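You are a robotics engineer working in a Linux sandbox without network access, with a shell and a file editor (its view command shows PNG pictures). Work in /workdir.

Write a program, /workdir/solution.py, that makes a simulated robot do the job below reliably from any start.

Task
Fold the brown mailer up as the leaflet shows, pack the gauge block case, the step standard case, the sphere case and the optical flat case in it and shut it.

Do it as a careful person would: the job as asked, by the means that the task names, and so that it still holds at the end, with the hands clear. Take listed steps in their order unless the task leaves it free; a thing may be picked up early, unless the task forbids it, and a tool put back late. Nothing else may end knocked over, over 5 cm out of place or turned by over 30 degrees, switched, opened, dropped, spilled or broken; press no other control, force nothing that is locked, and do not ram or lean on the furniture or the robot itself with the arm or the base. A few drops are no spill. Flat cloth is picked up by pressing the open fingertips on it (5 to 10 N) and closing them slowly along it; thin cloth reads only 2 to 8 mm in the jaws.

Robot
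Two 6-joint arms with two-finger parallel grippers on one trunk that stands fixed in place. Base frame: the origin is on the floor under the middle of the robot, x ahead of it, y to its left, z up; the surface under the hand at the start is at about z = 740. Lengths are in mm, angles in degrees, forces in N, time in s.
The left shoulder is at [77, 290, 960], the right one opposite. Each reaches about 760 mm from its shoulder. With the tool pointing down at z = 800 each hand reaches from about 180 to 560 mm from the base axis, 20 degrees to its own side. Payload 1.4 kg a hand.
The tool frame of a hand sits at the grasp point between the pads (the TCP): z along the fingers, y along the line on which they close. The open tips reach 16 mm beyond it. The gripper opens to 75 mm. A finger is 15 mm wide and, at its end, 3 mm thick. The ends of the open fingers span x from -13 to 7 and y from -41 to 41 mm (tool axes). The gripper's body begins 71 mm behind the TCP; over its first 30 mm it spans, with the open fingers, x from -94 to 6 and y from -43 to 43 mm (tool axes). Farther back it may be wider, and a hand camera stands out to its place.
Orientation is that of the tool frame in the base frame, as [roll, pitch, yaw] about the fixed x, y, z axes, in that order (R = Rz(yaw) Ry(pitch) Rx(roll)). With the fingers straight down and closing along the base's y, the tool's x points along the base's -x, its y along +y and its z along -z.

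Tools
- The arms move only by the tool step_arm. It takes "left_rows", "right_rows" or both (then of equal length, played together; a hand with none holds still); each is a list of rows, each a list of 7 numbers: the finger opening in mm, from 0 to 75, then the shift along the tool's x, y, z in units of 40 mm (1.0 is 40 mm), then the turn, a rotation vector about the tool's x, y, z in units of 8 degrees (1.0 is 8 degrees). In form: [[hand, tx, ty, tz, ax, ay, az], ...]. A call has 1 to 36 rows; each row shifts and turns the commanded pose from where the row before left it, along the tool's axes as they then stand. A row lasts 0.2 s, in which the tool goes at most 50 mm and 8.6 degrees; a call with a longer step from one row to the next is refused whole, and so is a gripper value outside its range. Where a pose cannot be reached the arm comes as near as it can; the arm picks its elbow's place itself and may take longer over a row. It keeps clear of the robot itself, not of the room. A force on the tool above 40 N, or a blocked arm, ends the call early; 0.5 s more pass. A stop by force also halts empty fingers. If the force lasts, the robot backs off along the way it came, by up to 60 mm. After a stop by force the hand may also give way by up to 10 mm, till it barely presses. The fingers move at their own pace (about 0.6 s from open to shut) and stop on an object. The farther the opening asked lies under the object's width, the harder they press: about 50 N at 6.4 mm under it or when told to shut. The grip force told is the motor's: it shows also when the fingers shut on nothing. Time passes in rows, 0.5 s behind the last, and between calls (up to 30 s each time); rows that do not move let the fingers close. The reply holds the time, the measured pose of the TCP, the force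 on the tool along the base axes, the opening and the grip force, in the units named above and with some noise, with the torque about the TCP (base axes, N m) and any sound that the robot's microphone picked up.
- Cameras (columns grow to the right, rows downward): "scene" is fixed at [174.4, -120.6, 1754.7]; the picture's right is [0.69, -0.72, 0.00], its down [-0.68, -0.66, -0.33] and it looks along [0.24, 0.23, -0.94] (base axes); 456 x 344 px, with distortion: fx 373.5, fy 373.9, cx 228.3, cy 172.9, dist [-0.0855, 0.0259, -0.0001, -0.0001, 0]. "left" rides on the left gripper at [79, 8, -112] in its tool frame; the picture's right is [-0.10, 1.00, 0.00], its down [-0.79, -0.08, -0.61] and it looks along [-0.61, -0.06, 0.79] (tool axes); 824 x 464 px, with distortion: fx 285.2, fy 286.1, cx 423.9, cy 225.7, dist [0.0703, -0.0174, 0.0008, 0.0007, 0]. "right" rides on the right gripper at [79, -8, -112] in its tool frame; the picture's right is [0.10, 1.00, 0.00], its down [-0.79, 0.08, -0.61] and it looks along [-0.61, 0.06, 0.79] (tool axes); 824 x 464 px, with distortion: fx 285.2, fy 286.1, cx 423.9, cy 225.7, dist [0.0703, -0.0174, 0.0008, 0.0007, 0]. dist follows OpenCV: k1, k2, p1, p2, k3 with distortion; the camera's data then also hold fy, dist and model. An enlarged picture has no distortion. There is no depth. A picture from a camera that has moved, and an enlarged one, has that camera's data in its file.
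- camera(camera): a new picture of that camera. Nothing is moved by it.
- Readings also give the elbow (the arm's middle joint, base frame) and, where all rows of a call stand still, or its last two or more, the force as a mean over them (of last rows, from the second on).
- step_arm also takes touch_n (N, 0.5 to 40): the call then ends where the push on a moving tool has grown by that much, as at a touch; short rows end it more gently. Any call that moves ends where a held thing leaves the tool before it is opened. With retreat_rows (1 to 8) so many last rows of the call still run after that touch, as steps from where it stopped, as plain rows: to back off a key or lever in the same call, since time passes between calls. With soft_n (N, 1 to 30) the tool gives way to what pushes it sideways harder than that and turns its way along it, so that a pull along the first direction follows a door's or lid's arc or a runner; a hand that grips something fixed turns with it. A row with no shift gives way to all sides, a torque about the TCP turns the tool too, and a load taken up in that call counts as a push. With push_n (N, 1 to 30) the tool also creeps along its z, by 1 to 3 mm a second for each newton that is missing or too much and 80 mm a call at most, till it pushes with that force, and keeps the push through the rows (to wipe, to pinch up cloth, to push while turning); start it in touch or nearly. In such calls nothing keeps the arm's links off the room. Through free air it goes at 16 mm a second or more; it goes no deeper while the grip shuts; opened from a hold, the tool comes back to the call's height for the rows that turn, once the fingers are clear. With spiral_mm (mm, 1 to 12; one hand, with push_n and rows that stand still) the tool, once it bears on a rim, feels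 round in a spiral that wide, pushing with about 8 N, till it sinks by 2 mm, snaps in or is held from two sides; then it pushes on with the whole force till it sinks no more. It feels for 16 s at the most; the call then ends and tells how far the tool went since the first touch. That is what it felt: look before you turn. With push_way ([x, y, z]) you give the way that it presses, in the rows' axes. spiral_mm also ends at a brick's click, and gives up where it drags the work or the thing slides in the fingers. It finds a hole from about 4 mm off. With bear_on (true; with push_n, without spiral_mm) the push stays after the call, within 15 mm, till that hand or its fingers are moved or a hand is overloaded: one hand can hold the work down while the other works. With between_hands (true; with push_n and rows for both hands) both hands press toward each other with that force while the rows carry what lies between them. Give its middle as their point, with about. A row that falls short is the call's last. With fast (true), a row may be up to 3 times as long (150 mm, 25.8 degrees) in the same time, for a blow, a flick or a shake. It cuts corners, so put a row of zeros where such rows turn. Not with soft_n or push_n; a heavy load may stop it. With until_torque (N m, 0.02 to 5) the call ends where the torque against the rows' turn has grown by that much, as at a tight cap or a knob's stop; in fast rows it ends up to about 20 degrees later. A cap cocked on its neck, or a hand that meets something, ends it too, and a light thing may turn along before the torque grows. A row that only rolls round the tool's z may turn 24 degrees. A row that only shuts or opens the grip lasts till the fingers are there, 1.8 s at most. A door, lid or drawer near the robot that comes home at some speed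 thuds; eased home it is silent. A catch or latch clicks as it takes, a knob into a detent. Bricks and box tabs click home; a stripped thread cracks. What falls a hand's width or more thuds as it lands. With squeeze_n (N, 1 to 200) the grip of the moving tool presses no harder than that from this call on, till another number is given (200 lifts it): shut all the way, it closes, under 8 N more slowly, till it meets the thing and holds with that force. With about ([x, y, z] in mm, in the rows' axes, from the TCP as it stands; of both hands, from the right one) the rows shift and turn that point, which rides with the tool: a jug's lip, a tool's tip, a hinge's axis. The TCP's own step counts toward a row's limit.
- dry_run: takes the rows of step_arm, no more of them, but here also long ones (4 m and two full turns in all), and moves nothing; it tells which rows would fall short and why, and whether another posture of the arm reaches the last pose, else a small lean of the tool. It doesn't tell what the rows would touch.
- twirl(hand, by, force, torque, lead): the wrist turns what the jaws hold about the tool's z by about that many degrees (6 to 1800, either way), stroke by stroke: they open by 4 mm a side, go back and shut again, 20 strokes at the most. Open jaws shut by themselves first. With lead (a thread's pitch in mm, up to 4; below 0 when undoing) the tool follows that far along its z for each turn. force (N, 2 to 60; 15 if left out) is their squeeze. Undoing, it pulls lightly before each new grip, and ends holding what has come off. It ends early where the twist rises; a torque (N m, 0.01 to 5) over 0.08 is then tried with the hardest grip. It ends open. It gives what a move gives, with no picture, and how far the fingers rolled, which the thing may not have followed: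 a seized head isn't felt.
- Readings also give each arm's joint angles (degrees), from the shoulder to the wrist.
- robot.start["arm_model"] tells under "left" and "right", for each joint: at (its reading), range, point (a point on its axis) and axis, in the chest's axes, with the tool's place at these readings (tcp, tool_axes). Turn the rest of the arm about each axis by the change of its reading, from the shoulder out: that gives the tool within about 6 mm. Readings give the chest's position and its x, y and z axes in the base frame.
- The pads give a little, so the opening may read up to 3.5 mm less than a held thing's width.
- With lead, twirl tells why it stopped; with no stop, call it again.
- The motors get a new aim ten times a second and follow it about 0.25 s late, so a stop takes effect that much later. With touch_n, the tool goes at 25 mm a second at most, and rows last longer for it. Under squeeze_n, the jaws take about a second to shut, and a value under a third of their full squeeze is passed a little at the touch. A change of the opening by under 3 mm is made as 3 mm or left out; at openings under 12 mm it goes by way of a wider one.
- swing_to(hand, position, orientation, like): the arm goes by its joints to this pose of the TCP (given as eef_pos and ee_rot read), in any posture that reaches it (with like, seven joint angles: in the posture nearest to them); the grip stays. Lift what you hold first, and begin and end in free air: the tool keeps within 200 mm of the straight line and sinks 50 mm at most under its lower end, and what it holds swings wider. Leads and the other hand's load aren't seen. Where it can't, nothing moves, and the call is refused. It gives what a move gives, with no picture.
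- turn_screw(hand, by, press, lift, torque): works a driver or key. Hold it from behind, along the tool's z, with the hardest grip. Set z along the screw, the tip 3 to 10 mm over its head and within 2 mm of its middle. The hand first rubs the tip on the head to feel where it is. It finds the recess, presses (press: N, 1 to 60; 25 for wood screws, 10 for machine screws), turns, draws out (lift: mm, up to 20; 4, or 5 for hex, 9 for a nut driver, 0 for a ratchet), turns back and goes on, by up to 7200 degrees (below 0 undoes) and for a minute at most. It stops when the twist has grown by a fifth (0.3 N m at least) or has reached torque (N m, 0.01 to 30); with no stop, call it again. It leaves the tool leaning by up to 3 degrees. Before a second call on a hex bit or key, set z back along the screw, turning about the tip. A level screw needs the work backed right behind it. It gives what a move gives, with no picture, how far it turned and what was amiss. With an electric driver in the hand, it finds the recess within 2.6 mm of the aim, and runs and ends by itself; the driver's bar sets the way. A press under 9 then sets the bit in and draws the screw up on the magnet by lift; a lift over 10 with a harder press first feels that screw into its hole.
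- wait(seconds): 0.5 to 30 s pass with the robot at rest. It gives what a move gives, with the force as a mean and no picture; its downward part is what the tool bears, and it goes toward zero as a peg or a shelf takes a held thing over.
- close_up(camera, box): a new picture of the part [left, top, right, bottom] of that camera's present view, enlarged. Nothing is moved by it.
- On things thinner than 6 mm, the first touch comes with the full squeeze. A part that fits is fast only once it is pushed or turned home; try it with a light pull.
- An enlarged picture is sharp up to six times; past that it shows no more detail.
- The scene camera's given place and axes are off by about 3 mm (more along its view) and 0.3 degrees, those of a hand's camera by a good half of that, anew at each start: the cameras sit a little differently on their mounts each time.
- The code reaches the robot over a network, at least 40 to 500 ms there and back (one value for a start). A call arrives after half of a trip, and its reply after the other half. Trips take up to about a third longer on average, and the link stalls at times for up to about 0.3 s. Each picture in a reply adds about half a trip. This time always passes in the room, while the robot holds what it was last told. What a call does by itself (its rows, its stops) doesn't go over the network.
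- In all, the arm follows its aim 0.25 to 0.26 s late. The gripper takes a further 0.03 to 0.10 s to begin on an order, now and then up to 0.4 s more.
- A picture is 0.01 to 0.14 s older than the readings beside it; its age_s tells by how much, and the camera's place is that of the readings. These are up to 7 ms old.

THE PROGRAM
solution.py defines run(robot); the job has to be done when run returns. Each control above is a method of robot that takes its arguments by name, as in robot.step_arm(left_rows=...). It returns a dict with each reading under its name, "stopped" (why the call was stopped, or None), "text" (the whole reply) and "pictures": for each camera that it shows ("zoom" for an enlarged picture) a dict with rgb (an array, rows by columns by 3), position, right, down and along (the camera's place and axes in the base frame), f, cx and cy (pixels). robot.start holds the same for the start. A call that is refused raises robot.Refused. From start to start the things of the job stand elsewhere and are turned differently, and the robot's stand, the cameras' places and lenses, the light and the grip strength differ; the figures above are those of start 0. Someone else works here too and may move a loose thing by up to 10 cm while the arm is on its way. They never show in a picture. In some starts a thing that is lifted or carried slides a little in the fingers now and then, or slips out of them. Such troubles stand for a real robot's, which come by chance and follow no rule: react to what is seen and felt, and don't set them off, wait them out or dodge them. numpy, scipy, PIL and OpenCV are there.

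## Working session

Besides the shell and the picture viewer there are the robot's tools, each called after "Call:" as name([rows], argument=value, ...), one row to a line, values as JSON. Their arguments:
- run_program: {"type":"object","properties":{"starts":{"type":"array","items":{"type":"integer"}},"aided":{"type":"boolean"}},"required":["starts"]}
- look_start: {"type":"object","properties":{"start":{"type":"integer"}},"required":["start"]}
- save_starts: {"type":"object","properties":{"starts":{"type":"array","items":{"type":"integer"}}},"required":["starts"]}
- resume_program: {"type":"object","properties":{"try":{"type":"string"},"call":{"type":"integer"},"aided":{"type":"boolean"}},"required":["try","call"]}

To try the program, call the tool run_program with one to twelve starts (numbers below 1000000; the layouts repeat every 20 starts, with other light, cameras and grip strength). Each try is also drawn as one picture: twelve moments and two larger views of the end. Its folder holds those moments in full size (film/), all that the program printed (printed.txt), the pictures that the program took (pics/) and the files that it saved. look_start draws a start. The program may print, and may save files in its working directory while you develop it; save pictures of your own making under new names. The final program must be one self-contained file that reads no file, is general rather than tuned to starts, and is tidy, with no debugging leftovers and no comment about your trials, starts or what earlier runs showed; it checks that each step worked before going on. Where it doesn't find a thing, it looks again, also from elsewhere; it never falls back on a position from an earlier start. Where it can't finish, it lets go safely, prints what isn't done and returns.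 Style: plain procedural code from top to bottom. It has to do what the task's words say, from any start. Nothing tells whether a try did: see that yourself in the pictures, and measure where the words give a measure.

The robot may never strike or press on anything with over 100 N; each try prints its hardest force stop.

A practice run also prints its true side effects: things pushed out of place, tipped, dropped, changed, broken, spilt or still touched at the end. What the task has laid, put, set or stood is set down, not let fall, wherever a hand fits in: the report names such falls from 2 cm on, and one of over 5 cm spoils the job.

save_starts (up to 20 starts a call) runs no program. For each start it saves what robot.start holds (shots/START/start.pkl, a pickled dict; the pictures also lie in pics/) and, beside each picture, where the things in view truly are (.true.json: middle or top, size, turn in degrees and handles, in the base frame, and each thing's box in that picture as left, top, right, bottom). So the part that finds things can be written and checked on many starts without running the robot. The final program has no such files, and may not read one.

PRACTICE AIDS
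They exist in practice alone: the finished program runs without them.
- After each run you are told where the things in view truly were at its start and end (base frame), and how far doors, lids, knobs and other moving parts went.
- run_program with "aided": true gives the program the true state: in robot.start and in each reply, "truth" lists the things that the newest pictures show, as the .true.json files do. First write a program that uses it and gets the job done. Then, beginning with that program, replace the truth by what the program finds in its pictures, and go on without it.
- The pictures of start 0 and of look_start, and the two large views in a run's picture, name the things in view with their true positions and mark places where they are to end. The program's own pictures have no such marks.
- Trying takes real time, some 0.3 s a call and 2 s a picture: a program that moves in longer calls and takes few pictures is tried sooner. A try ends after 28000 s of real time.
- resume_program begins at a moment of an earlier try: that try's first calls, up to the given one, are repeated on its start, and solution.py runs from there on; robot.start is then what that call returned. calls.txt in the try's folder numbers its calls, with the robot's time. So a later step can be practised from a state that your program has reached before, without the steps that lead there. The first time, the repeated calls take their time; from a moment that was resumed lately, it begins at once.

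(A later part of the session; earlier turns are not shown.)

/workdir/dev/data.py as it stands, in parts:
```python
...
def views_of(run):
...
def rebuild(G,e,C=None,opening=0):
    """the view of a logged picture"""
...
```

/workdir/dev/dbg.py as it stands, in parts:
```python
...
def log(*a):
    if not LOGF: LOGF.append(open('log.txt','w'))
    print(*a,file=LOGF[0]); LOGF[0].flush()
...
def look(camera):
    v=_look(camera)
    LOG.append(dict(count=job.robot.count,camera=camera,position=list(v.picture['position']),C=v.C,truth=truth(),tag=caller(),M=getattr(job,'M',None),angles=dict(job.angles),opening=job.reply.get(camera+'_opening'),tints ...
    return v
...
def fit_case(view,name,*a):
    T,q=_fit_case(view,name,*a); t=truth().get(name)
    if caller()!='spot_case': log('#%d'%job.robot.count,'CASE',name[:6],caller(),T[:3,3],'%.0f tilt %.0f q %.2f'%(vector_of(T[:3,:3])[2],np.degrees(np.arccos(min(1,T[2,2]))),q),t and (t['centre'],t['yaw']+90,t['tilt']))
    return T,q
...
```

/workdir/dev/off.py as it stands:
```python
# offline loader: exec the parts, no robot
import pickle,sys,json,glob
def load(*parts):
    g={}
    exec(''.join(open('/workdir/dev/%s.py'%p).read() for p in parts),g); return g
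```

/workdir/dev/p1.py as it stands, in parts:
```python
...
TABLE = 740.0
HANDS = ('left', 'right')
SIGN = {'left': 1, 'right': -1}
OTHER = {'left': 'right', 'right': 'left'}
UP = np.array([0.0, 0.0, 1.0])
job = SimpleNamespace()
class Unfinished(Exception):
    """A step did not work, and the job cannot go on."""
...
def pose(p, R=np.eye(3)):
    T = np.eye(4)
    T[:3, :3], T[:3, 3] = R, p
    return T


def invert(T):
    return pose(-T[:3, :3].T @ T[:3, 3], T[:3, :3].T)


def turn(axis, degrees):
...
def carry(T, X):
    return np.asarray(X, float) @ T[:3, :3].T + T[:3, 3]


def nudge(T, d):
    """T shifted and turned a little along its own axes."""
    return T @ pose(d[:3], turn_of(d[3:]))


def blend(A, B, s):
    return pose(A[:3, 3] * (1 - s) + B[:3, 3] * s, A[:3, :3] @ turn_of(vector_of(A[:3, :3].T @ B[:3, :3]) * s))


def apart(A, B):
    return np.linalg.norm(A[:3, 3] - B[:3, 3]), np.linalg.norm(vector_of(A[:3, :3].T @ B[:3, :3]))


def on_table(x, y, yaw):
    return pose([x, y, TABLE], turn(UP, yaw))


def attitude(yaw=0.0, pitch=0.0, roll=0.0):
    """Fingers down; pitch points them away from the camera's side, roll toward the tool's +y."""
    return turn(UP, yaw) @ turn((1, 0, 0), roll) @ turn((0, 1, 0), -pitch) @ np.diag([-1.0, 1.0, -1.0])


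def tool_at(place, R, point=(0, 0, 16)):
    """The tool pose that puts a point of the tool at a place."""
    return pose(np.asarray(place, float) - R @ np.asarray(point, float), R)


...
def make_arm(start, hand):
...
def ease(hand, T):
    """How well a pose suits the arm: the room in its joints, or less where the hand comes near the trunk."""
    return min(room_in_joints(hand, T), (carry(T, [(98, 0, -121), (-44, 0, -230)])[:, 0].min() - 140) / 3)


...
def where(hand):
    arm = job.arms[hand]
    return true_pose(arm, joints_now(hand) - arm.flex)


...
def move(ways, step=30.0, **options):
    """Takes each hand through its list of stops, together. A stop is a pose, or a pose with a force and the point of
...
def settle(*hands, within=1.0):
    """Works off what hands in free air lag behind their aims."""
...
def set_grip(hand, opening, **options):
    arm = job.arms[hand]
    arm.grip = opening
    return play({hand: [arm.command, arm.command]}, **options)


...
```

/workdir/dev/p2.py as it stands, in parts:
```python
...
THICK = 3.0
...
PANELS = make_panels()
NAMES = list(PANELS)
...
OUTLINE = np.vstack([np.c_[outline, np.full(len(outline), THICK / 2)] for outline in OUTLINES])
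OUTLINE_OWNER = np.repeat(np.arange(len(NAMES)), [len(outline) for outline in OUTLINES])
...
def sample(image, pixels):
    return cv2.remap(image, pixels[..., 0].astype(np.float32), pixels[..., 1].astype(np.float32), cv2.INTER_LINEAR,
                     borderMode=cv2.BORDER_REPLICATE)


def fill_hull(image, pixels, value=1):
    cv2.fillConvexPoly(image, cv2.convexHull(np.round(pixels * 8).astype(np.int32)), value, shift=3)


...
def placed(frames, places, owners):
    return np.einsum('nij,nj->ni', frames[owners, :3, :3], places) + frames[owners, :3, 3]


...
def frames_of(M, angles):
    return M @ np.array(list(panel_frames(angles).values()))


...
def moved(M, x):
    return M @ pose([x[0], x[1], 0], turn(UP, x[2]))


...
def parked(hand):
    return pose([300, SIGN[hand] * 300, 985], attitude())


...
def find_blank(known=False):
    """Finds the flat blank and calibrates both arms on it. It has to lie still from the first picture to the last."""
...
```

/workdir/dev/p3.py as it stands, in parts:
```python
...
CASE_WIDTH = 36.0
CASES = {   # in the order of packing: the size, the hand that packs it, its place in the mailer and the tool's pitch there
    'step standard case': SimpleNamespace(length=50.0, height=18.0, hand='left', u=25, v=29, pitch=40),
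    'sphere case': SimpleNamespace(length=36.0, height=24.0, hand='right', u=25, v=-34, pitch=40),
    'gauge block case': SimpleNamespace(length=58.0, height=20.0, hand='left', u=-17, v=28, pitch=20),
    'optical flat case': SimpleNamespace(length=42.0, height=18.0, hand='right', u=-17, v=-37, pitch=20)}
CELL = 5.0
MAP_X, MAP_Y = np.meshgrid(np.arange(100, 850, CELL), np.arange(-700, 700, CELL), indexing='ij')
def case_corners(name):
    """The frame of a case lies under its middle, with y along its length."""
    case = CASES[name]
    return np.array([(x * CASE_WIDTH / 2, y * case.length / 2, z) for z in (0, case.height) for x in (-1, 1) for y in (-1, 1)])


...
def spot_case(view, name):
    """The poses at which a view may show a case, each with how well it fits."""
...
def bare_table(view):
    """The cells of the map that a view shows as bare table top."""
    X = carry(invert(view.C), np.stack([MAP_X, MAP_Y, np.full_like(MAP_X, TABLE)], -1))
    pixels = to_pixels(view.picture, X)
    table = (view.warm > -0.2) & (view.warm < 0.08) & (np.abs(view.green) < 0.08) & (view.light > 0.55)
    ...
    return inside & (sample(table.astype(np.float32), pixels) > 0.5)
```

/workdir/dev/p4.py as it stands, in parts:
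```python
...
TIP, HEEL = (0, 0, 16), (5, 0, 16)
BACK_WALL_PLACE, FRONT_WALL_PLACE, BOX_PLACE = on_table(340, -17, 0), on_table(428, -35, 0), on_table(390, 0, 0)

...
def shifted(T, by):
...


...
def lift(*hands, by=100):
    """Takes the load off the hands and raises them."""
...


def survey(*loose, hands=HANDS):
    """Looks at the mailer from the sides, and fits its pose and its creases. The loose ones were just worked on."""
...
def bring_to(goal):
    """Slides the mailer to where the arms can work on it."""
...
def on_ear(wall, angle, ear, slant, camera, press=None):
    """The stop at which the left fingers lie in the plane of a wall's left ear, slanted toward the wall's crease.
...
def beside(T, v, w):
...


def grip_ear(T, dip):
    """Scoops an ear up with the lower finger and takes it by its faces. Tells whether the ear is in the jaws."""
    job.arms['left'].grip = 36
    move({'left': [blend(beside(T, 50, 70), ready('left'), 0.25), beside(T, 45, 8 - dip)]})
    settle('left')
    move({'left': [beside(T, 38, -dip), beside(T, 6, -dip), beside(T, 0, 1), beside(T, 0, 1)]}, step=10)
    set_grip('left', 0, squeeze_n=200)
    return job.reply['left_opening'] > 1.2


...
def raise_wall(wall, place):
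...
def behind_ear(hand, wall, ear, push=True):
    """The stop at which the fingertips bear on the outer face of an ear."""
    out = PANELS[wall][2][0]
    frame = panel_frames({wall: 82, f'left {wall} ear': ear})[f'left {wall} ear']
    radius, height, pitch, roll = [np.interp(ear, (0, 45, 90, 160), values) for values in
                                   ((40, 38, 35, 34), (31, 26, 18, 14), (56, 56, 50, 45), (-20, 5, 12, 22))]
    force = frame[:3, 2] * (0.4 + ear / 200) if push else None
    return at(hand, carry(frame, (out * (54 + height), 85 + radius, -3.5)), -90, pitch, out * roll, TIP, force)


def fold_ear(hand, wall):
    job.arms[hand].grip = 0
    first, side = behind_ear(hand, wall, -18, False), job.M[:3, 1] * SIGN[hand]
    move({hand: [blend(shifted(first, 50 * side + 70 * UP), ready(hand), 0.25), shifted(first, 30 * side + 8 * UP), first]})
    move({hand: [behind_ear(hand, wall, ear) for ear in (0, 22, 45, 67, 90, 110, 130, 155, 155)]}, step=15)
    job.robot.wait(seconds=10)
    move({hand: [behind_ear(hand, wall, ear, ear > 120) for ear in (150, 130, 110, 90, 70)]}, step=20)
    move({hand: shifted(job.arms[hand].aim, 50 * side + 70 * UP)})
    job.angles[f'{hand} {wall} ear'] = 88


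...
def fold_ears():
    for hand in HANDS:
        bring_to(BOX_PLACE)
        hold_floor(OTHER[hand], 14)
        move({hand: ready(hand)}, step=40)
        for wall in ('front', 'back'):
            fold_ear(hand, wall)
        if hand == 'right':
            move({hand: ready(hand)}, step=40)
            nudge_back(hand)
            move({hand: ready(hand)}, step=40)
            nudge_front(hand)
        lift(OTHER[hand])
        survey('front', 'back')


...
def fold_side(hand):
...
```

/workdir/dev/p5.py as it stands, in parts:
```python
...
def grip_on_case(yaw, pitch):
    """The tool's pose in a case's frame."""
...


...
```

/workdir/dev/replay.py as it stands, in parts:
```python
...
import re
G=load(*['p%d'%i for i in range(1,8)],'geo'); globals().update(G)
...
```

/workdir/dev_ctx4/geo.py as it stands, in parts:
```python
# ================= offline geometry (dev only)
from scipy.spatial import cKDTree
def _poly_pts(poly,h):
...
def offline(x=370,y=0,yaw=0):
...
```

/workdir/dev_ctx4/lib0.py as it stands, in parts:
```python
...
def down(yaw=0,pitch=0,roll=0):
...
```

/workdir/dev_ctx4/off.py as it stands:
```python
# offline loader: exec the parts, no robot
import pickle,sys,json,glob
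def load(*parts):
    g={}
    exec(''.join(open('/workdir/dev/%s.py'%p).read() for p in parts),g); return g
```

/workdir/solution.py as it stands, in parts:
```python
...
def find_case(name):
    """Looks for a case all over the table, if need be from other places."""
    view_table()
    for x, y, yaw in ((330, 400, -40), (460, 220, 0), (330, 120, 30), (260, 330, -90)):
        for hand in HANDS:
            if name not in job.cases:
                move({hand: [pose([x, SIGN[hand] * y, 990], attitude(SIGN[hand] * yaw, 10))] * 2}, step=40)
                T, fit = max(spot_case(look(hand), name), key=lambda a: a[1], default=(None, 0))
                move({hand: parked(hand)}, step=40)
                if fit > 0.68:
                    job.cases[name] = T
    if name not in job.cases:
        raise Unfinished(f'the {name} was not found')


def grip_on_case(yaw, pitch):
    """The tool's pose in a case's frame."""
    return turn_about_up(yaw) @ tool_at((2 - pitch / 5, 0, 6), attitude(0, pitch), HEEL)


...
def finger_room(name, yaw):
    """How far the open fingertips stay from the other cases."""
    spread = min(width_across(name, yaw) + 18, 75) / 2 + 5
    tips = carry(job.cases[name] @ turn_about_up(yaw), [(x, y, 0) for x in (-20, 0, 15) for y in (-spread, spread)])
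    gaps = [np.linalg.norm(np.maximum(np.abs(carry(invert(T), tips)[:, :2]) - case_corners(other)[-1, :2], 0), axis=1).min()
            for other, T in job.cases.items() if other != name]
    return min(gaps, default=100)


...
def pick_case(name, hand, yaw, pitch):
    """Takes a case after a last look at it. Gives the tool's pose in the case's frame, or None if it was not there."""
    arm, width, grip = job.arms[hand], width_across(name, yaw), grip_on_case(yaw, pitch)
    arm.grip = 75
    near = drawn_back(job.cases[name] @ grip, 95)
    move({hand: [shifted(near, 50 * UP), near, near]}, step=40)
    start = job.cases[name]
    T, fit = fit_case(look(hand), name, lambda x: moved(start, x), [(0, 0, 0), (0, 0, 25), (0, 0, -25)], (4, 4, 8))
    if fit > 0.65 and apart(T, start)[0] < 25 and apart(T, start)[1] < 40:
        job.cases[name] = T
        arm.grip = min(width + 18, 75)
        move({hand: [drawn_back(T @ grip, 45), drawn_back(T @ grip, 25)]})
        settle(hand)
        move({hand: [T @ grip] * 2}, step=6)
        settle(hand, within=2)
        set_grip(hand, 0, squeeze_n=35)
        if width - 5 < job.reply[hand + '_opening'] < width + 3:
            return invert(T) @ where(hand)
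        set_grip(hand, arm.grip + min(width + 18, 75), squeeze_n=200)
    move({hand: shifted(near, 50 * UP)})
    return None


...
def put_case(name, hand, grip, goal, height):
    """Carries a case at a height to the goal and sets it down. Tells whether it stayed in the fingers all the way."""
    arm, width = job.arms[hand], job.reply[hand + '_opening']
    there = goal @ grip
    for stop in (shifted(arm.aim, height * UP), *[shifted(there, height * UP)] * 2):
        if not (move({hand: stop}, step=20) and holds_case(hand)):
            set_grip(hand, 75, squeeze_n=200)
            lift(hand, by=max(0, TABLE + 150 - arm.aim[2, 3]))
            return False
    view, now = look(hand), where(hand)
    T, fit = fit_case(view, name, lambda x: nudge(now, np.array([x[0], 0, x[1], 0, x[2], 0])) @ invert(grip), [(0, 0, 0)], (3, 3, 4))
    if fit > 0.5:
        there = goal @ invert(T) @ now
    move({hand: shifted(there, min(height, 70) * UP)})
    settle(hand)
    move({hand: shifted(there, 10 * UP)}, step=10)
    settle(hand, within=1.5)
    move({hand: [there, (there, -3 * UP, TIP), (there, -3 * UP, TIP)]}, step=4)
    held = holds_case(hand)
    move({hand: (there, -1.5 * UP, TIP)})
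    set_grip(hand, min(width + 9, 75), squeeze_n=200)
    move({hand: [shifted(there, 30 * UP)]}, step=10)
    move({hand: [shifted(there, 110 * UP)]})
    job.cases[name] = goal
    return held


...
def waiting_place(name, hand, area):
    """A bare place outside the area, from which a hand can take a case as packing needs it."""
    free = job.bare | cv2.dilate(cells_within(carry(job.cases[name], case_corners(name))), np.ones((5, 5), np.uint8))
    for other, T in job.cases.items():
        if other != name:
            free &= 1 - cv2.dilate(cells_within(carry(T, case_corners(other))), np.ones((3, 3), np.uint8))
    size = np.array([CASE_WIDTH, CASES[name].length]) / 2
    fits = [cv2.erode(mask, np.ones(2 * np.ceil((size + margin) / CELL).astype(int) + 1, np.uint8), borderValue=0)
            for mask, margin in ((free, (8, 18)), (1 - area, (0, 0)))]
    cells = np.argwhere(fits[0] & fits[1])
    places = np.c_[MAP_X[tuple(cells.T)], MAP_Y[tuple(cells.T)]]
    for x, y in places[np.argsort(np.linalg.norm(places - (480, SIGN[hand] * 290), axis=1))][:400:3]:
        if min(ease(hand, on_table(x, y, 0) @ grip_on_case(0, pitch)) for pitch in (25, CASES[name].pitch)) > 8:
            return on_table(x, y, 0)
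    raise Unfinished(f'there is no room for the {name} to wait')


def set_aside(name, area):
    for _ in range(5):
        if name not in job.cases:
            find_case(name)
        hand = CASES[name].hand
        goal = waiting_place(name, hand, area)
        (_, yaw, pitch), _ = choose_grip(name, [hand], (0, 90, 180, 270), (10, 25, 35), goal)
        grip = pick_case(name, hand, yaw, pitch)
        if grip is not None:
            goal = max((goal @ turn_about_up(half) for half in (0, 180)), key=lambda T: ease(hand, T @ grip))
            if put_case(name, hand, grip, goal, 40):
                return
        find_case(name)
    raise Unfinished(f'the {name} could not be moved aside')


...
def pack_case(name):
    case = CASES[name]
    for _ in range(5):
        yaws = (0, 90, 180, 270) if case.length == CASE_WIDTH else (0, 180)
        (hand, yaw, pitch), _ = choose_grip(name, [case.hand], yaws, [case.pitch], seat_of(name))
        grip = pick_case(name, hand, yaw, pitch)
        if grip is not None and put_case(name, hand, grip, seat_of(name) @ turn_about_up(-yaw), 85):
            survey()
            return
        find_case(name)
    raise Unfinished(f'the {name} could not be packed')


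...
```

```bash
cd /workdir; sed -i 's/^from scipy.spatial import cKDTree/from scipy.spatial import cKDTree; import pickle/' dev/geo.py; python3 dev/t1.py; cat > dev/t2.py <<'E'
import sys; sys.path.insert(0,'/workdir/dev')
from replay import *
offline(390,0,0); print(job.arms['left'].limits.T)
def poses(wall):
    low,swung=((0,1),54) if wall=='back' else ((30,-1),62); P=[]
    T=on_ear(wall,0,52,*low); P+=[beside(T,45,5),T]+[on_ear(wall,a,52,*low) for a in (30,swung)]
    for rest in (22,32):
        T=on_ear(wall,rest,35,28,1); P+=[beside(T,38,0),T]
    P+=[on_ear(wall,a,np.interp(a,(25,90,150),(35,0,-14)),28,1) for a in (45,70,110,143)]
    P+=[beside(on_ear(wall,92,0,28,1),40,8)]
    return P
for wall,grid in (('front',[(x,y,yaw) for x in (410,430,450) for y in (-35,-65) for yaw in (-12,0,12)]),('back',[(x,y,yaw) for x in (340,360) for y in (-17,-45) for yaw in (-8,0,8)])):
  for g in grid:
    job.M=on_table(*g); print(wall,g,np.array([ease('left',T) for T in poses(wall)]).round().astype(int))
E
python3 dev/t2.py
```

```text
(56, 56, 50, 45) (-20, 5, 12, 22)
  -30 2/11 7/15 15/20 room 27 tab 8 cam 8.0
  -15 9/3 3/7 18/11 room 28 tab 9 cam 9.0
  0 5/-1 11/-1 10/2 room 30 tab 11 cam 11.0
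  11 7/-1 6/-1 11/3 room 30 tab 13 cam 13.0
  22 13/-1 3/-0 5/2 room 31 tab 15 cam 15.0
  33 17/-1 13/-0 1/1 room 32 tab 17 cam 17.0
  45 30/-0 18/-0 10/1 room 33 tab 16 cam 16.0
  67 33/-1 23/-0 7/1 room 38 tab 20 cam 20.0
  90 34/1 24/0 10/0 room 43 tab 23 cam 23.0
(56, 52, 48, 45) (22, 22, 22, 22)
  -30 14/-0 7/2 -0/7 room 36 tab 7 cam 7.0
  -15 23/-0 17/-1 8/1 room 35 tab 9 cam 9.0
  0 32/-0 26/-1 15/-0 room 35 tab 10 cam 10.0
  11 38/-0 31/-1 20/0 room 36 tab 13 cam 13.0
  22 42/-1 36/-1 23/-0 room 38 tab 15 cam 15.0
  33 46/-0 40/-0 24/-1 room 39 tab 18 cam 18.0
  45 49/-0 41/-1 27/-1 room 41 tab 20 cam 20.0
  67 49/-0 40/-1 27/0 room 40 tab 23 cam 23.0
  90 46/0 37/-0 24/-0 room 40 tab 25 cam 25.0
(50, 46, 45, 45) (30, 30, 26, 22)
  -30 16/-1 10/-0 1/2 room 42 tab 19 cam 19.0
  -15 26/-0 20/-0 10/-0 room 42 tab 21 cam 21.0
  0 34/-0 29/-1 19/-0 room 42 tab 23 cam 23.0
  11 39/-0 34/-1 25/-0 room 40 tab 25 cam 25.0
  22 43/-1 39/-0 29/-1 room 38 tab 27 cam 27.0
  33 47/-1 42/-1 32/-1 room 37 tab 30 cam 30.0
  45 50/0 46/-0 35/-0 room 35 tab 32 cam 32.0
  67 55/-0 46/-1 34/-0 room 35 tab 31 cam 32.0
  90 50/0 41/-1 28/-0 room 37 tab 28 cam 30.0
[[-148.  -88.    2.  -88.    2. -118.]
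 [ 173.  118.  175.   88.  178.  118.]]
front (410, -35, -12) [ 27  24  44  11 -77 -48 -77 -49 -26   8  26   4  16]
front (410, -35, 0) [13 13 33 32 -6  6 -7  7 18 32 26 23 26]
front (410, -35, 12) [ 1  4 24 47  5 12 10 16 16 21 33 24 24]
front (410, -65, -12) [ 27  24  44  11 -54 -29 -56 -29  -3  18  25   9  25]
front (410, -65, 0) [13 13 33 34  5 12  5 13 25 35 27 23 28]
front (410, -65, 12) [ 1  4 24 47 10 12 14 21 20 24 37 26 25]
front (430, -35, -12) [ 34  31  51   3 -80 -52 -80 -53 -31   7  26 -24  15]
front (430, -35, 0) [ 19  19  40  27 -11   4 -12   5  16  31  26  23  26]
front (430, -35, 12) [ 8 11 31 47  9 15 14 20 20 26 33 24 29]
front (430, -65, -12) [ 34  31  51   2 -59 -34 -60 -35  -9  16  25  -4  25]
front (430, -65, 0) [19 19 40 29  3  9  3 10 23 34 27 23 28]
front (430, -65, 12) [ 8 11 31 47 13 19 18 25 24 28 36 25 30]
front (450, -35, -12) [ 41  37  56 -21 -83 -57 -83 -57 -35   5  26 -87  15]
front (450, -35, 0) [ 26  26  46  22 -15   2 -16   3  14  31  26  24  26]
front (450, -35, 12) [15 18 38 45 13 19 18 24 25 30 32 24 33]
front (450, -65, -12) [ 41  37  56 -18 -63 -39 -63 -40 -13  14  25 -65  23]
front (450, -65, 0) [26 26 46 23  1  7  1  8 21 33 27 23 27]
front (450, -65, 12) [15 18 38 47 16 24 22 28 28 33 35 25 35]
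back (340, -17, -8) [44 50 51 30  8 14 28 34 33 27 27 12 23]
back (340, -17, 0) [50 51 42 23 27 32 40 40 34 29 31 20 26]
back (340, -17, 8) [50 52 34 17 38 38 40 41 35 32 27  8 28]
back (340, -45, -8) [46 50 51 31 10 16 31 36 33 28 28 20 25]
back (340, -45, 0) [50 52 42 24 31 36 40 40 34 30 33 22 27]
back (340, -45, 8) [50 52 34 19 38 38 41 42 37 34 28  8 31]
back (360, -17, -8) [ 40  45  54  34 -33   1  22  28  33  27  25  11  22]
back (360, -17, 0) [50 51 49 27 22 27 39 40 34 29 30 24 26]
back (360, -17, 8) [51 52 40 20 38 38 40 41 35 32 32 15 28]
back (360, -45, -8) [42 47 57 34 -9 -3 25 30 33 28 28 18 25]
back (360, -45, 0) [50 51 49 27 25 30 40 40 34 30 33 26 27]
back (360, -45, 8) [52 53 41 22 38 38 41 41 36 34 33 13 30]
```

```bash
cd /workdir; sed -n '122,125p' runs/065_start0/calls.txt | cut -c1-400; python3 dev/replay.py 065 122 125 "{}" 3 | cut -c1-120; python3 - <<'E'
import sys; sys.path.insert(0,'/workdir/dev')
from replay import *
offline(390,0,0)
for x in (500,530,560,590):
    print(x,[[int(ease('left',shifted(on_table(x,y,0)@grip_on_case(0,p),40*UP))) for p in (10,20,30,40)] for y in (150,220,290,380)])
E
```

```text
122 211.2 s step_arm
123 212.3 s step_arm
124 212.6 s camera
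125 214.1 s step_arm
122 [-100.  280.   47.] l q[-4, 13, 133, 37, 100, 90] room 28 off 2/3 tab 58 x 260 {} |
122 [-42. 281.  47.] l q[-3, 23, 119, 41, 100, 90] room 28 off 3/3 tab 58 x 318 {} |
122 [ 15. 282.  47.] l q[-2, 33, 103, 47, 100, 90] room 28 off 3/3 tab 58 x 376 {} |
122 [ 72. 283.  47.] l q[-2, 44, 83, 55, 100, 90] room 28 off 3/3 tab 58 x 435 {} |
122 [129. 284.  47.] l q[-1, 59, 57, 67, 100, 89] room 21 off 3/3 tab 58 x 493 {} |
123 [168. 285.  47.] l q[-1, 80, 14, 88, 100, 89] room -1 off 3/2 tab 58 x 532 {} |
500 [[36, 55, 68, 60], [40, 58, 67, 54], [42, 60, 65, 51], [40, 58, 67, 54]]
530 [[28, 50, 69, 68], [34, 54, 73, 62], [35, 55, 74, 60], [34, 54, 73, 62]]
560 [[-1, 44, 64, 75], [23, 48, 68, 71], [26, 50, 70, 68], [23, 48, 68, 71]]
590 [[-29, 28, 57, 72], [-16, 40, 63, 75], [-15, 43, 65, 76], [-18, 40, 63, 75]]
```

```bash
cd /workdir; python3 - <<'E'
import re
def sub(f,a,b,n=1):
    s=open(f).read(); assert s.count(a)>=1,(f,a); open(f,'w').write(s.replace(a,b) if n==0 else s.replace(a,b,n))
sub('dev/p4.py',"on_table(340, -17, 0), on_table(428, -35, 0), on_table(390, 0, 0)","on_table(345, -22, 2), on_table(425, -42, 9), on_table(390, 0, 0)")
sub('dev/p4.py',"(56, 56, 50, 45), (-20, 5, 12, 22))]","(52, 49, 46, 45), (18, 22, 22, 22))]")
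sub('dev/p4.py',"""    first, side = behind_ear(hand, wall, -18, False), job.M[:3, 1] * SIGN[hand]
""","""    first = shifted(behind_ear(hand, wall, 0, False), job.M[:3, 0] * PANELS[wall][2][0] * 23)
    side = job.M[:3, 1] * SIGN[hand]
""")
sub('dev/p4.py',"""        lift(OTHER[hand])
        survey('front', 'back')""","""        lift(OTHER[hand])
        survey('front', 'back', hand + ' front ear', hand + ' back ear')""")
E
cat > dev/p5.py <<'E'


# ---------------------------------------------------------------- the map of the table

def cells_within(points):
    mask = np.zeros(MAP_X.shape, np.uint8)
    fill_hull(mask, (np.asarray(points)[:, 1::-1] - (MAP_Y[0, 0], MAP_X[0, 0])) / CELL)
    return mask


def grown(mask, by):
    return cv2.dilate(mask, cv2.getStructuringElement(cv2.MORPH_ELLIPSE, (2 * int(by / CELL) + 1,) * 2))


def case_cells(name):
    return cells_within(carry(job.cases[name], case_corners(name)))


def mailer_cells(M):
    points = placed(frames_of(M, job.angles), OUTLINE, OUTLINE_OWNER)
    return np.max([cells_within(points[OUTLINE_OWNER == k]) for k in range(len(NAMES))], 0)


def best_spot(views, name):
    """The pose of a case that the views bear out best, or None."""
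    found = [(T, fit) for view in views for T, fit in spot_case(view, name)
             if fit > 0.6 and all(apart(T, wrong)[0] > 20 for wrong in job.mistaken.get(name, []))]
    support = [sum(fit - 0.55 for other, fit in found if apart(other, T)[0] < 15) + own / 2 for T, own in found]
    return found[np.argmax(support)][0] if found and max(support) > 0.48 else None


def view_table():
    """Looks the table over from both sides: finds the cases, and maps where it is bare and where other things stand."""
    views = []
    for hand in HANDS:
        job.arms[hand].grip = 0
    for x, y, pitch in ((290, 240, -3), (400, 330, 10)):
        move({hand: [pose([x, SIGN[hand] * y, 985], attitude(0, pitch))] * 2 for hand in HANDS}, step=40)
        views += [look(hand) for hand in HANDS]
    job.cases = {name: T for name in CASES if name not in job.packed and (T := best_spot(views, name)) is not None}
    bare = np.any([bare_table(view) for view in views], 0).astype(np.uint8)
    bare = cv2.morphologyEx(bare, cv2.MORPH_OPEN, np.ones((3, 3)))
    top = cells_within(np.c_[MAP_X[bare > 0], MAP_Y[bare > 0]])
    job.free = top & (bare | grown(np.max([mailer_cells(job.M), *map(case_cells, job.cases)], 0), 20))
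    things = cv2.morphologyEx(top & ~job.free & 1, cv2.MORPH_OPEN, np.ones((5, 5)))
    job.clearance = cv2.distanceTransform(1 - things, cv2.DIST_L2, 5) * CELL


def find_case(name):
    """Looks for a case all over the table, if need be from other places."""
    view_table()
    for x, y, yaw in ((330, 400, -40), (460, 220, 0), (330, 120, 30), (260, 330, -90)):
        for hand in HANDS:
            if name not in job.cases:
                move({hand: [pose([x, SIGN[hand] * y, 990], attitude(SIGN[hand] * yaw, 10))] * 2}, step=40)
                T = best_spot([look(hand)], name)
                move({hand: parked(hand)}, step=40)
                if T is not None:
                    job.cases[name] = T
    if name not in job.cases:
        raise Unfinished(f'the {name} was not found')


# ---------------------------------------------------------------- handling the cases

HAND_RIM = np.array([(x, s * y, z) for s in (1, 0, -1) for x, y, z in
                     ((0, 42, 16), (-50, 50, -35), (-94, 54, -62), (-44, 54, -62), (6, 54, -62), (50, 12, -118), (98, 22, -105))])


def turn_about_up(yaw):
    return pose((0, 0, 0), turn(UP, yaw))


def grip_on_case(yaw, pitch):
    """The tool's pose in a case's frame."""
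    return turn_about_up(yaw) @ tool_at((2 - pitch / 5, 0, 6), attitude(0, pitch), HEEL)


def width_across(name, yaw):
    return CASE_WIDTH if yaw % 180 else CASES[name].length


def finger_room(name, T, yaw):
    """How far the open fingertips stay from the other cases."""
    spread = min(width_across(name, yaw) + 18, 75) / 2 + 4
    tips = carry(T @ turn_about_up(yaw), [(x, y, 0) for x in (-20, 0, 15) for y in (-spread, spread)])
    gaps = [np.linalg.norm(np.maximum(np.abs(carry(invert(place), tips)[:, :2]) - case_corners(other)[-1, :2], 0), axis=1).min()
            for other, place in job.cases.items() if other != name]
    return min(gaps, default=100)


def hand_room(T):
    """How far the low parts of a hand stay from the other things on the table and from the standing parts of the mailer."""
    points = carry(T, HAND_RIM)
    cells = (points[points[:, 2] < TABLE + 110, 1::-1] - (MAP_Y[0, 0], MAP_X[0, 0])) / CELL
    card = placed(frames_of(job.M, job.angles), OUTLINE, OUTLINE_OWNER)
    gaps = np.linalg.norm(card[card[:, 2] > TABLE + 20, None, :2] - points[:, :2], axis=2)
    return min(sample(job.clearance, cells[None]).min(), gaps.min(initial=100))


def strain(name, place, hand, yaw, pitch):
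    """How badly a grip suits a case at a place: zero where the arm reaches it easily and the hand is clear of all."""
    T = place @ grip_on_case(yaw, pitch)
    reach = min(ease(hand, T), ease(hand, shifted(T, 100 * UP)))
    return (max(18 - reach, 0) + max(-3 * reach, 0) + 3 * max(6 - finger_room(name, place, yaw), 0)
            + max(25 - hand_room(T), 0))


def pick_case(name, hand, yaw, pitch):
    """Takes a case after a last look at it. Gives the tool's pose in the case's frame, or None if it was not there."""
    arm, width, grip, start = job.arms[hand], width_across(name, yaw), grip_on_case(yaw, pitch), job.cases[name]
    arm.grip = 75
    high = shifted(start @ grip, 170 * UP)
    move({hand: [high, *[shifted(start @ grip, 90 * UP)] * 2]}, step=40)
    T, fit = fit_case(look(hand), name, lambda x: moved(start, x), [(0, 0, 0), (0, 0, 25), (0, 0, -25)], (4, 4, 8))
    if fit > 0.6 and apart(T, start)[0] < 25 and apart(T, start)[1] < 40:
        job.cases[name] = T
        arm.grip = min(width + 18, 75)
        move({hand: [shifted(T @ grip, height * UP) for height in (45, 25)]})
        settle(hand)
        move({hand: [T @ grip] * 2}, step=6)
        settle(hand, within=2)
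        set_grip(hand, 0, squeeze_n=35)
        if width - 5 < job.reply[hand + '_opening'] < width + 3:
            return invert(T) @ where(hand)
        set_grip(hand, min(width + 18, 75), squeeze_n=200)
    else:
        job.mistaken[name] = [*job.mistaken.get(name, [])[-1:], start]
    move({hand: high})
    return None


def holds_case(hand):
    return job.reply[hand + '_opening'] > CASE_WIDTH - 6


def put_case(name, hand, grip, goal, height):
    """Carries a case at a height to the goal and sets it down. Tells whether it stayed in the fingers all the way."""
    arm, width = job.arms[hand], job.reply[hand + '_opening']
    there = goal @ grip
    for stop in (shifted(arm.aim, height * UP), [shifted(there, height * UP)] * 2):
        if not (move({hand: stop}, step=20) and holds_case(hand)):
            set_grip(hand, 75, squeeze_n=200)
            lift(hand, by=max(0, TABLE + 170 - arm.aim[2, 3]))
            return False
    view, now = look(hand), where(hand)
    T, fit = fit_case(view, name, lambda x: nudge(now, np.array([x[0], 0, x[1], 0, 0, 0])) @ invert(grip), [(0, 0)], (3, 3))
    if fit > 0.5:
        there = goal @ invert(T) @ now
    move({hand: shifted(there, min(height, 70) * UP)})
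    settle(hand)
    move({hand: shifted(there, 10 * UP)}, step=10)
    settle(hand, within=1.5)
    move({hand: [there, (there, -3 * UP, TIP), (there, -3 * UP, TIP)]}, step=4)
    held = holds_case(hand)
    move({hand: (there, -1.5 * UP, TIP)})
    set_grip(hand, min(width + 9, 75), squeeze_n=200)
    move({hand: shifted(there, 30 * UP)}, step=10)
    move({hand: shifted(there, 130 * UP)})
    job.cases[name] = goal
    return held


# ---------------------------------------------------------------- making room

def sliding_area():
    """The cells that the mailer and the hand on it pass over on the way to the first work place."""
    return grown(np.max([mailer_cells(blend(job.M, BACK_WALL_PLACE, s)) for s in np.linspace(0, 1.1, 8)], 0), 20)


def folding_area():
    """The cells that the mailer covers while it is folded, and those that the hands come low over."""
    parts = [cells_within(carry(BOX_PLACE, [(u, v, 0) for u in us for v in (-half, half)]))
             for us, half in (((-200, 120), 350), ((-200, 400), 180))]
    return np.max([*parts, grown(mailer_cells(FRONT_WALL_PLACE), 20)], 0)


def packing_grips(name):
    case = CASES[name]
    return [(case.hand, yaw, case.pitch) for yaw in ((0, 90, 180, 270) if case.length == CASE_WIDTH else (0, 180))]


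def free_places(name, area):
    """The places outside the area that have room for a case and the fingers, the handiest first."""
    case, free = CASES[name], job.free.copy()
    for other in job.cases:
        if other != name:
            free &= 1 - grown(case_cells(other), 5)
    size = np.array([CASE_WIDTH, case.length]) / 2
    fits = [cv2.erode(mask, np.ones(2 * np.ceil((size + margin) / CELL).astype(int) + 1, np.uint8), borderValue=0)
            for mask, margin in ((free, (5, 15)), (1 - area, (0, 0)))]
    places = np.c_[MAP_X[fits[0] & fits[1] > 0], MAP_Y[fits[0] & fits[1] > 0]]
    handy, picked = np.array([530, SIGN[case.hand] * 200]), []
    for place in places[np.argsort(np.linalg.norm((places - handy) * (1.5, 1), axis=1))]:
        if len(picked) < 25 and all(np.abs(place - other).max() > 12 for other in picked):
            picked.append(place)
    return [on_table(*place, 0) for place in picked]


def plan_move(name, area):
    """How to move a case out of an area: the strain, the grip and the goal. At the goal it can be taken for packing."""
    grips = [(hand, yaw, pitch) for hand in HANDS for yaw in (0, 90, 180, 270) for pitch in (0, 12, 25, 38)
             if SIGN[hand] * job.cases[name][1, 3] > -80]
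    picks = sorted((strain(name, job.cases[name], *grip) + 2 * bool(grip[1] % 180), grip) for grip in grips)[:6]
    best = (np.inf, None, None)
    for rank, goal in enumerate(free_places(name, area)):
        cost = rank / 5 + strain(name, goal, *packing_grips(name)[0])
        for effort, (hand, yaw, pitch) in picks:
            for turned in {-yaw, -yaw + 90, -yaw - 90} if yaw % 180 else {-yaw}:
                if cost + effort < best[0] and (turned % 180 == 0 or CASES[name].length == CASE_WIDTH):
                    place = goal @ turn_about_up(turned)
                    total = cost + effort + strain(name, place, hand, yaw, pitch)
                    if total < best[0]:
                        best = (total, (hand, yaw, pitch), place)
    return best


def move_case(name, areas):
    """Takes a case out of the first of the areas, or where that is too hard, out of the next."""
    for _ in range(5):
        if name not in job.cases:
            find_case(name)
        plans = [plan_move(name, area) for area in areas]
        _, (effort, grip, goal) = min(enumerate(plans), key=lambda plan: plan[1][0] + 12 * plan[0])
        if effort > 60:
            raise Unfinished(f'there is no room for the {name} to wait')
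        held = pick_case(name, *grip)
        if held is not None and put_case(name, grip[0], held, goal, 36):
            return
        find_case(name)
    raise Unfinished(f'the {name} could not be moved aside')


def lies_in(name, area):
    if name not in job.cases:
        find_case(name)
    return (case_cells(name) & area).any()


def clear_the_way():
    """Moves the cases that lie where the mailer has to slide."""
    view_table()
    area = sliding_area()
    for name in CASES:
        if lies_in(name, area):
            move_case(name, [area | folding_area(), area])
    survey()


def make_room():
    """Moves the cases out of the way of the folding, to where they can be taken for packing."""
    view_table()
    area = folding_area() | grown(mailer_cells(job.M), 10)
    for name in CASES:
        if lies_in(name, area) or min(strain(name, job.cases[name], *grip) for grip in packing_grips(name)) > 5:
            move_case(name, [area])
    survey()


# ---------------------------------------------------------------- packing

def seat_of(name):
    return job.M @ pose((CASES[name].u, CASES[name].v, THICK))


def pack_case(name):
    for _ in range(6):
        if name not in job.cases:
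            find_case(name)
        effort, grip = min((strain(name, job.cases[name], *grip), grip) for grip in packing_grips(name))
        if effort > 15:
            move_case(name, [grown(mailer_cells(job.M), 90)])
            continue
        held = pick_case(name, *grip)
        if held is not None and put_case(name, grip[0], held, seat_of(name) @ turn_about_up(-grip[1]), 80):
            T, fit = fit_case(look(grip[0]), name, lambda x: moved(seat_of(name), x), [(0, 0, 0)], (4, 4, 8))
            job.packed[name] = invert(job.M) @ T
            del job.cases[name]
            survey()
            return
        find_case(name)
    raise Unfinished(f'the {name} could not be packed')
E
cat > dev/p7.py <<'E'


# ---------------------------------------------------------------- the job

def begin(robot):
    job.robot, job.reply = robot, robot.start
    job.arms = {hand: make_arm(robot.start, hand) for hand in HANDS}
    job.angles, job.tints, job.cases, job.packed, job.mistaken, job.heard = {}, {}, {}, {}, {}, ''


STEPS = [
    ('finding the mailer', find_blank),
    ('bringing the mailer into reach', lambda: (clear_the_way(), bring_to(BACK_WALL_PLACE), find_blank(known=True))),
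    ('making room', make_room),
    ('the back wall', lambda: raise_wall('back', BACK_WALL_PLACE)),
    ('the front wall', lambda: raise_wall('front', FRONT_WALL_PLACE)),
    ('the ears', fold_ears),
    ('the right side wall', lambda: fold_side('right')),
    ('the left side wall', lambda: fold_side('left')),
    *[('packing the ' + name, lambda name=name: pack_case(name)) for name in CASES],
    ('the wings and the tuck flap', fold_lid_flaps),
    ('shutting the lid', shut_mailer)]
E
cat > dev/t3.py <<'E'
# offline: table map + staging plans on logged views
import sys; sys.path.insert(0,'/workdir/dev')
from replay import *
import replay as RP
from data import views_of,rebuild
import time
ims=[]
for run in sys.argv[1:]:
    L=views_of(run); offline(); job.tints={}; job.packed={}; job.mistaken={}; job.cases={}
    over=[e for e in L if e['tag'] in('over','view_table')][:4]; job.M=over[0]['M']
    V=[rebuild(G,e) for e in over]; it=iter(V); G['look']=lambda h:next(it); G['move']=lambda *a,**k:True
    t=time.time(); view_table(); print(run,'%.1fs'%(time.time()-t),{n[:2]:T[:2,3].round().tolist() for n,T in job.cases.items()})
    im=np.full((*MAP_X.shape,3),90,np.uint8); im[job.free>0]=255; im[job.clearance==0]=(0,0,200); im[mailer_cells(job.M)>0]=(100,160,200)
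    for n in job.cases: im[case_cells(n)>0]=(200,0,0)
    area=sliding_area(); im[area>0]=im[area>0]*.85
    for n in CASES:
        if lies_in(n,area):
            t=time.time(); plans=[plan_move(n,a) for a in (area|folding_area(),area)]; _,(e,g,goal)=min(enumerate(plans),key=lambda p:p[1][0]+12*p[0])
            print(' first',n[:2],'%.0f'%e,g,goal[:2,3],'%.1fs'%(time.time()-t)); job.cases[n]=goal; im[case_cells(n)>0]=(200,200,0)
    job.M=BACK_WALL_PLACE; area=folding_area()|grown(mailer_cells(job.M),10)
    for n in CASES:
        if lies_in(n,area) or min(strain(n,job.cases[n],*g) for g in packing_grips(n))>5:
            t=time.time(); e,g,goal=plan_move(n,area); print(' second',n[:2],'%.0f'%e,g,goal[:2,3],'%.1fs'%(time.time()-t)); job.cases[n]=goal; im[case_cells(n)>0]=(0,160,0)
    ims.append(cv2.resize(im[::-1,::-1][20:-10],None,fx=2,fy=2,interpolation=0))
ims+=[ims[0]*0]*(-len(ims)%3)
cv2.imwrite('pics/t.png',np.vstack([np.hstack(ims[i:i+3]) for i in range(0,len(ims),3)]))
E
python3 dev/t3.py 065_start0 064_start1/ 064_start7 064_start14 064_start19
```

```text
065_start0 4.3s {'st': [408.0, 315.0], 'sp': [563.0, -235.0], 'ga': [293.0, 298.0], 'op': [370.0, -296.0]}
 second st 0 ('left', 0, 12) [535. 210.] 2.0s
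 second ga 6 ('left', 90, 0) [535. 290.] 17.6s
 second op 0 ('right', 0, 12) [ 535. -305.] 2.1sTraceback (most recent call last):
  File "/workdir/dev/t3.py", line 9, in <module>
    L=views_of(run); offline(); job.tints={}; job.packed={}; job.mistaken={}; job.cases={}
  File "/workdir/dev/data.py", line 5, in views_of
    d=glob.glob('/workdir/runs/%s*'%run)[0]; log=pickle.load(open(d+'/views.pkl','rb'))
                                                             ~~~~^^^^^^^^^^^^^^^^^^^^^
FileNotFoundError: [Errno 2] No such file or directory: '/workdir/runs/064_start1/film/views.pkl'
```

View /workdir/pics/t.png

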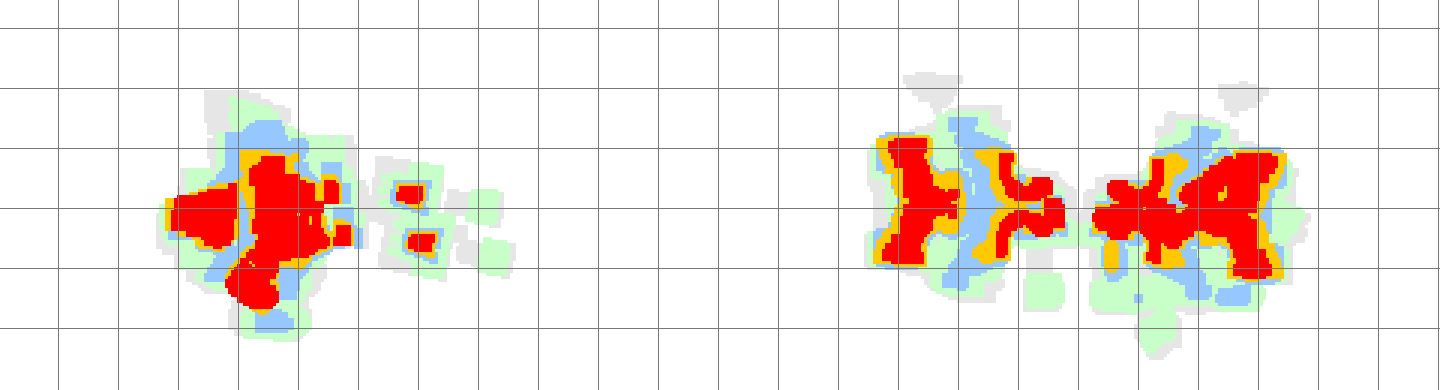

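```bash
cd /workdir; sed -i "s#d=glob.glob('/workdir/runs/%s\*'%run)\[0\]#d=sorted(glob.glob('/workdir/runs/%s*'%run))[0]#" dev/data.py dev/replay.py; python3 dev/t3.py 065_start0 064_start1 064_start7 064_start14 064_start19
```

```text
065_start0 3.4s {'st': [408.0, 315.0], 'sp': [563.0, -235.0], 'ga': [293.0, 298.0], 'op': [370.0, -296.0]}
 second st 0 ('left', 0, 12) [535. 210.] 1.5s
 second ga 6 ('left', 90, 0) [535. 290.] 14.4s
 second op 0 ('right', 0, 12) [ 535. -305.] 1.5s
064_start1 3.2s {'st': [450.0, 360.0], 'sp': [341.0, -226.0], 'ga': [351.0, 325.0], 'op': [549.0, -227.0]}
 first sp 0 ('right', 0, 12) [ 535. -300.] 2.6s
 second st 0 ('left', 0, 12) [535. 210.] 1.8s
 second ga 0 ('left', 0, 12) [535. 290.] 1.2s
 second op 0 ('right', 0, 12) [ 550. -210.] 2.0s
064_start7 4.0s {'st': [418.0, 305.0], 'sp': [501.0, -176.0], 'ga': [282.0, 271.0], 'op': [302.0, -242.0]}
 first sp 0 ('right', 0, 25) [ 550. -205.] 3.3s
 first ga 0 ('left', 0, 25) [535. 235.] 3.4s
 first op 6 ('right', 90, 0) [ 535. -290.] 16.7s
 second st 0 ('left', 0, 25) [535. 315.] 1.7s
064_start14 5.7s {'st': [390.0, 325.0], 'sp': [480.0, -129.0], 'ga': [481.0, 343.0], 'op': [405.0, -198.0]}
 first sp 0 ('right', 0, 12) [ 550. -205.] 3.8s
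 first ga 0 ('left', 0, 12) [545. 350.] 7.1s
 first op 0 ('right', 0, 12) [ 545. -275.] 3.5s
 second st 0 ('left', 0, 12) [535. 210.] 2.0s
064_start19 4.0s {'st': [520.0, 297.0], 'sp': [339.0, -358.0], 'ga': [346.0, 300.0], 'op': [464.0, -570.0]}
 second st 0 ('left', 0, 12) [535. 210.] 1.4s
 second sp 0 ('right', 0, 12) [ 550. -205.] 1.5s
 second ga 0 ('left', 0, 12) [535. 290.] 1.8s
 second op 17 ('right', 180, 38) [ 535. -320.] 2.5s
```

View /workdir/pics/t.png

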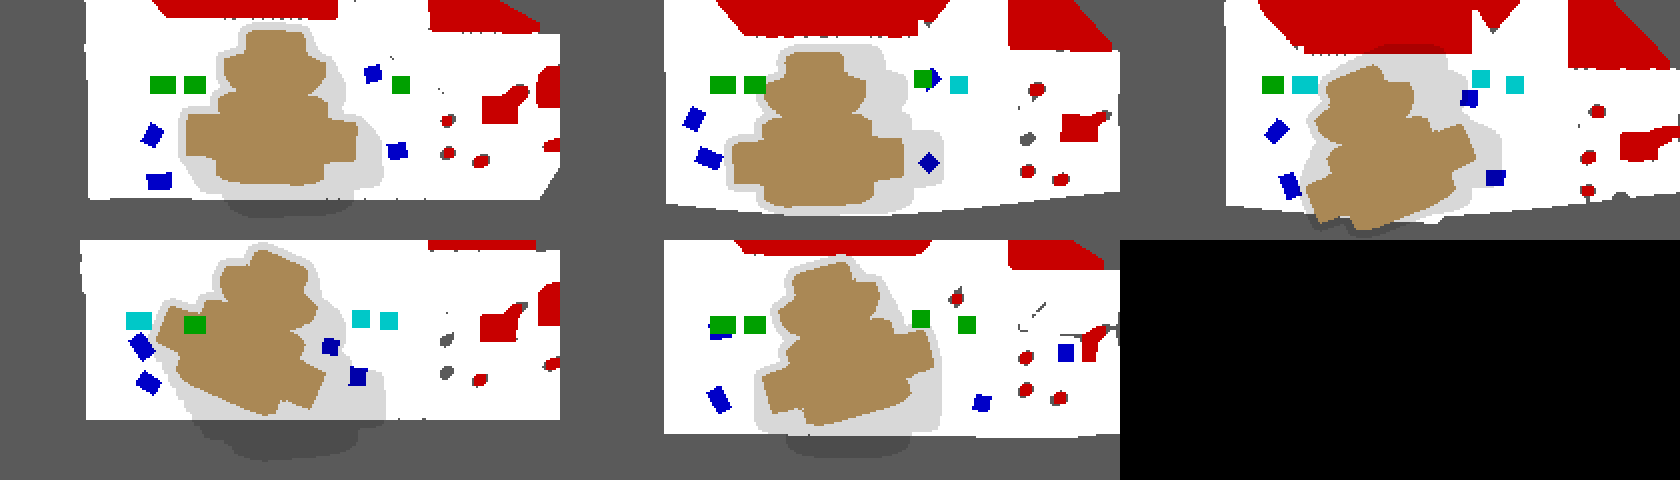

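```bash
cd /workdir; cat > dev/t4.py <<'E'
import sys; sys.path.insert(0,'/workdir/dev')
from replay import *
from data import views_of,rebuild
ims=[]
for run in ('065_start0','064_start14','064_start19'):
    L=views_of(run); job.tints={}
    over=[e for e in L if e['tag'] in('over','view_table') and e['camera']=='right'][:2]
    row=[]
    for e in over:
        v=rebuild(G,e); im=v.picture['rgb'][...,::-1]; im=(255*(im/255.)**.7).astype(np.uint8); row.append(im[:330,330:])
    table = (v.warm > -0.2) & (v.warm < 0.08) & (np.abs(v.green) < 0.08) & (v.light > 0.55)
    g=np.log(v.light+.05); g=cv2.morphologyEx(g,cv2.MORPH_GRADIENT,np.ones((5,5)))
    row.append(np.dstack([table*255,table*255*(g<.12),np.clip(g*600,0,255)]).astype(np.uint8)[:330,330:])
    ims.append(np.hstack(row))
cv2.imwrite('pics/t.png',np.vstack(ims))
E
python3 dev/t4.py
```

```text
(no output)
```

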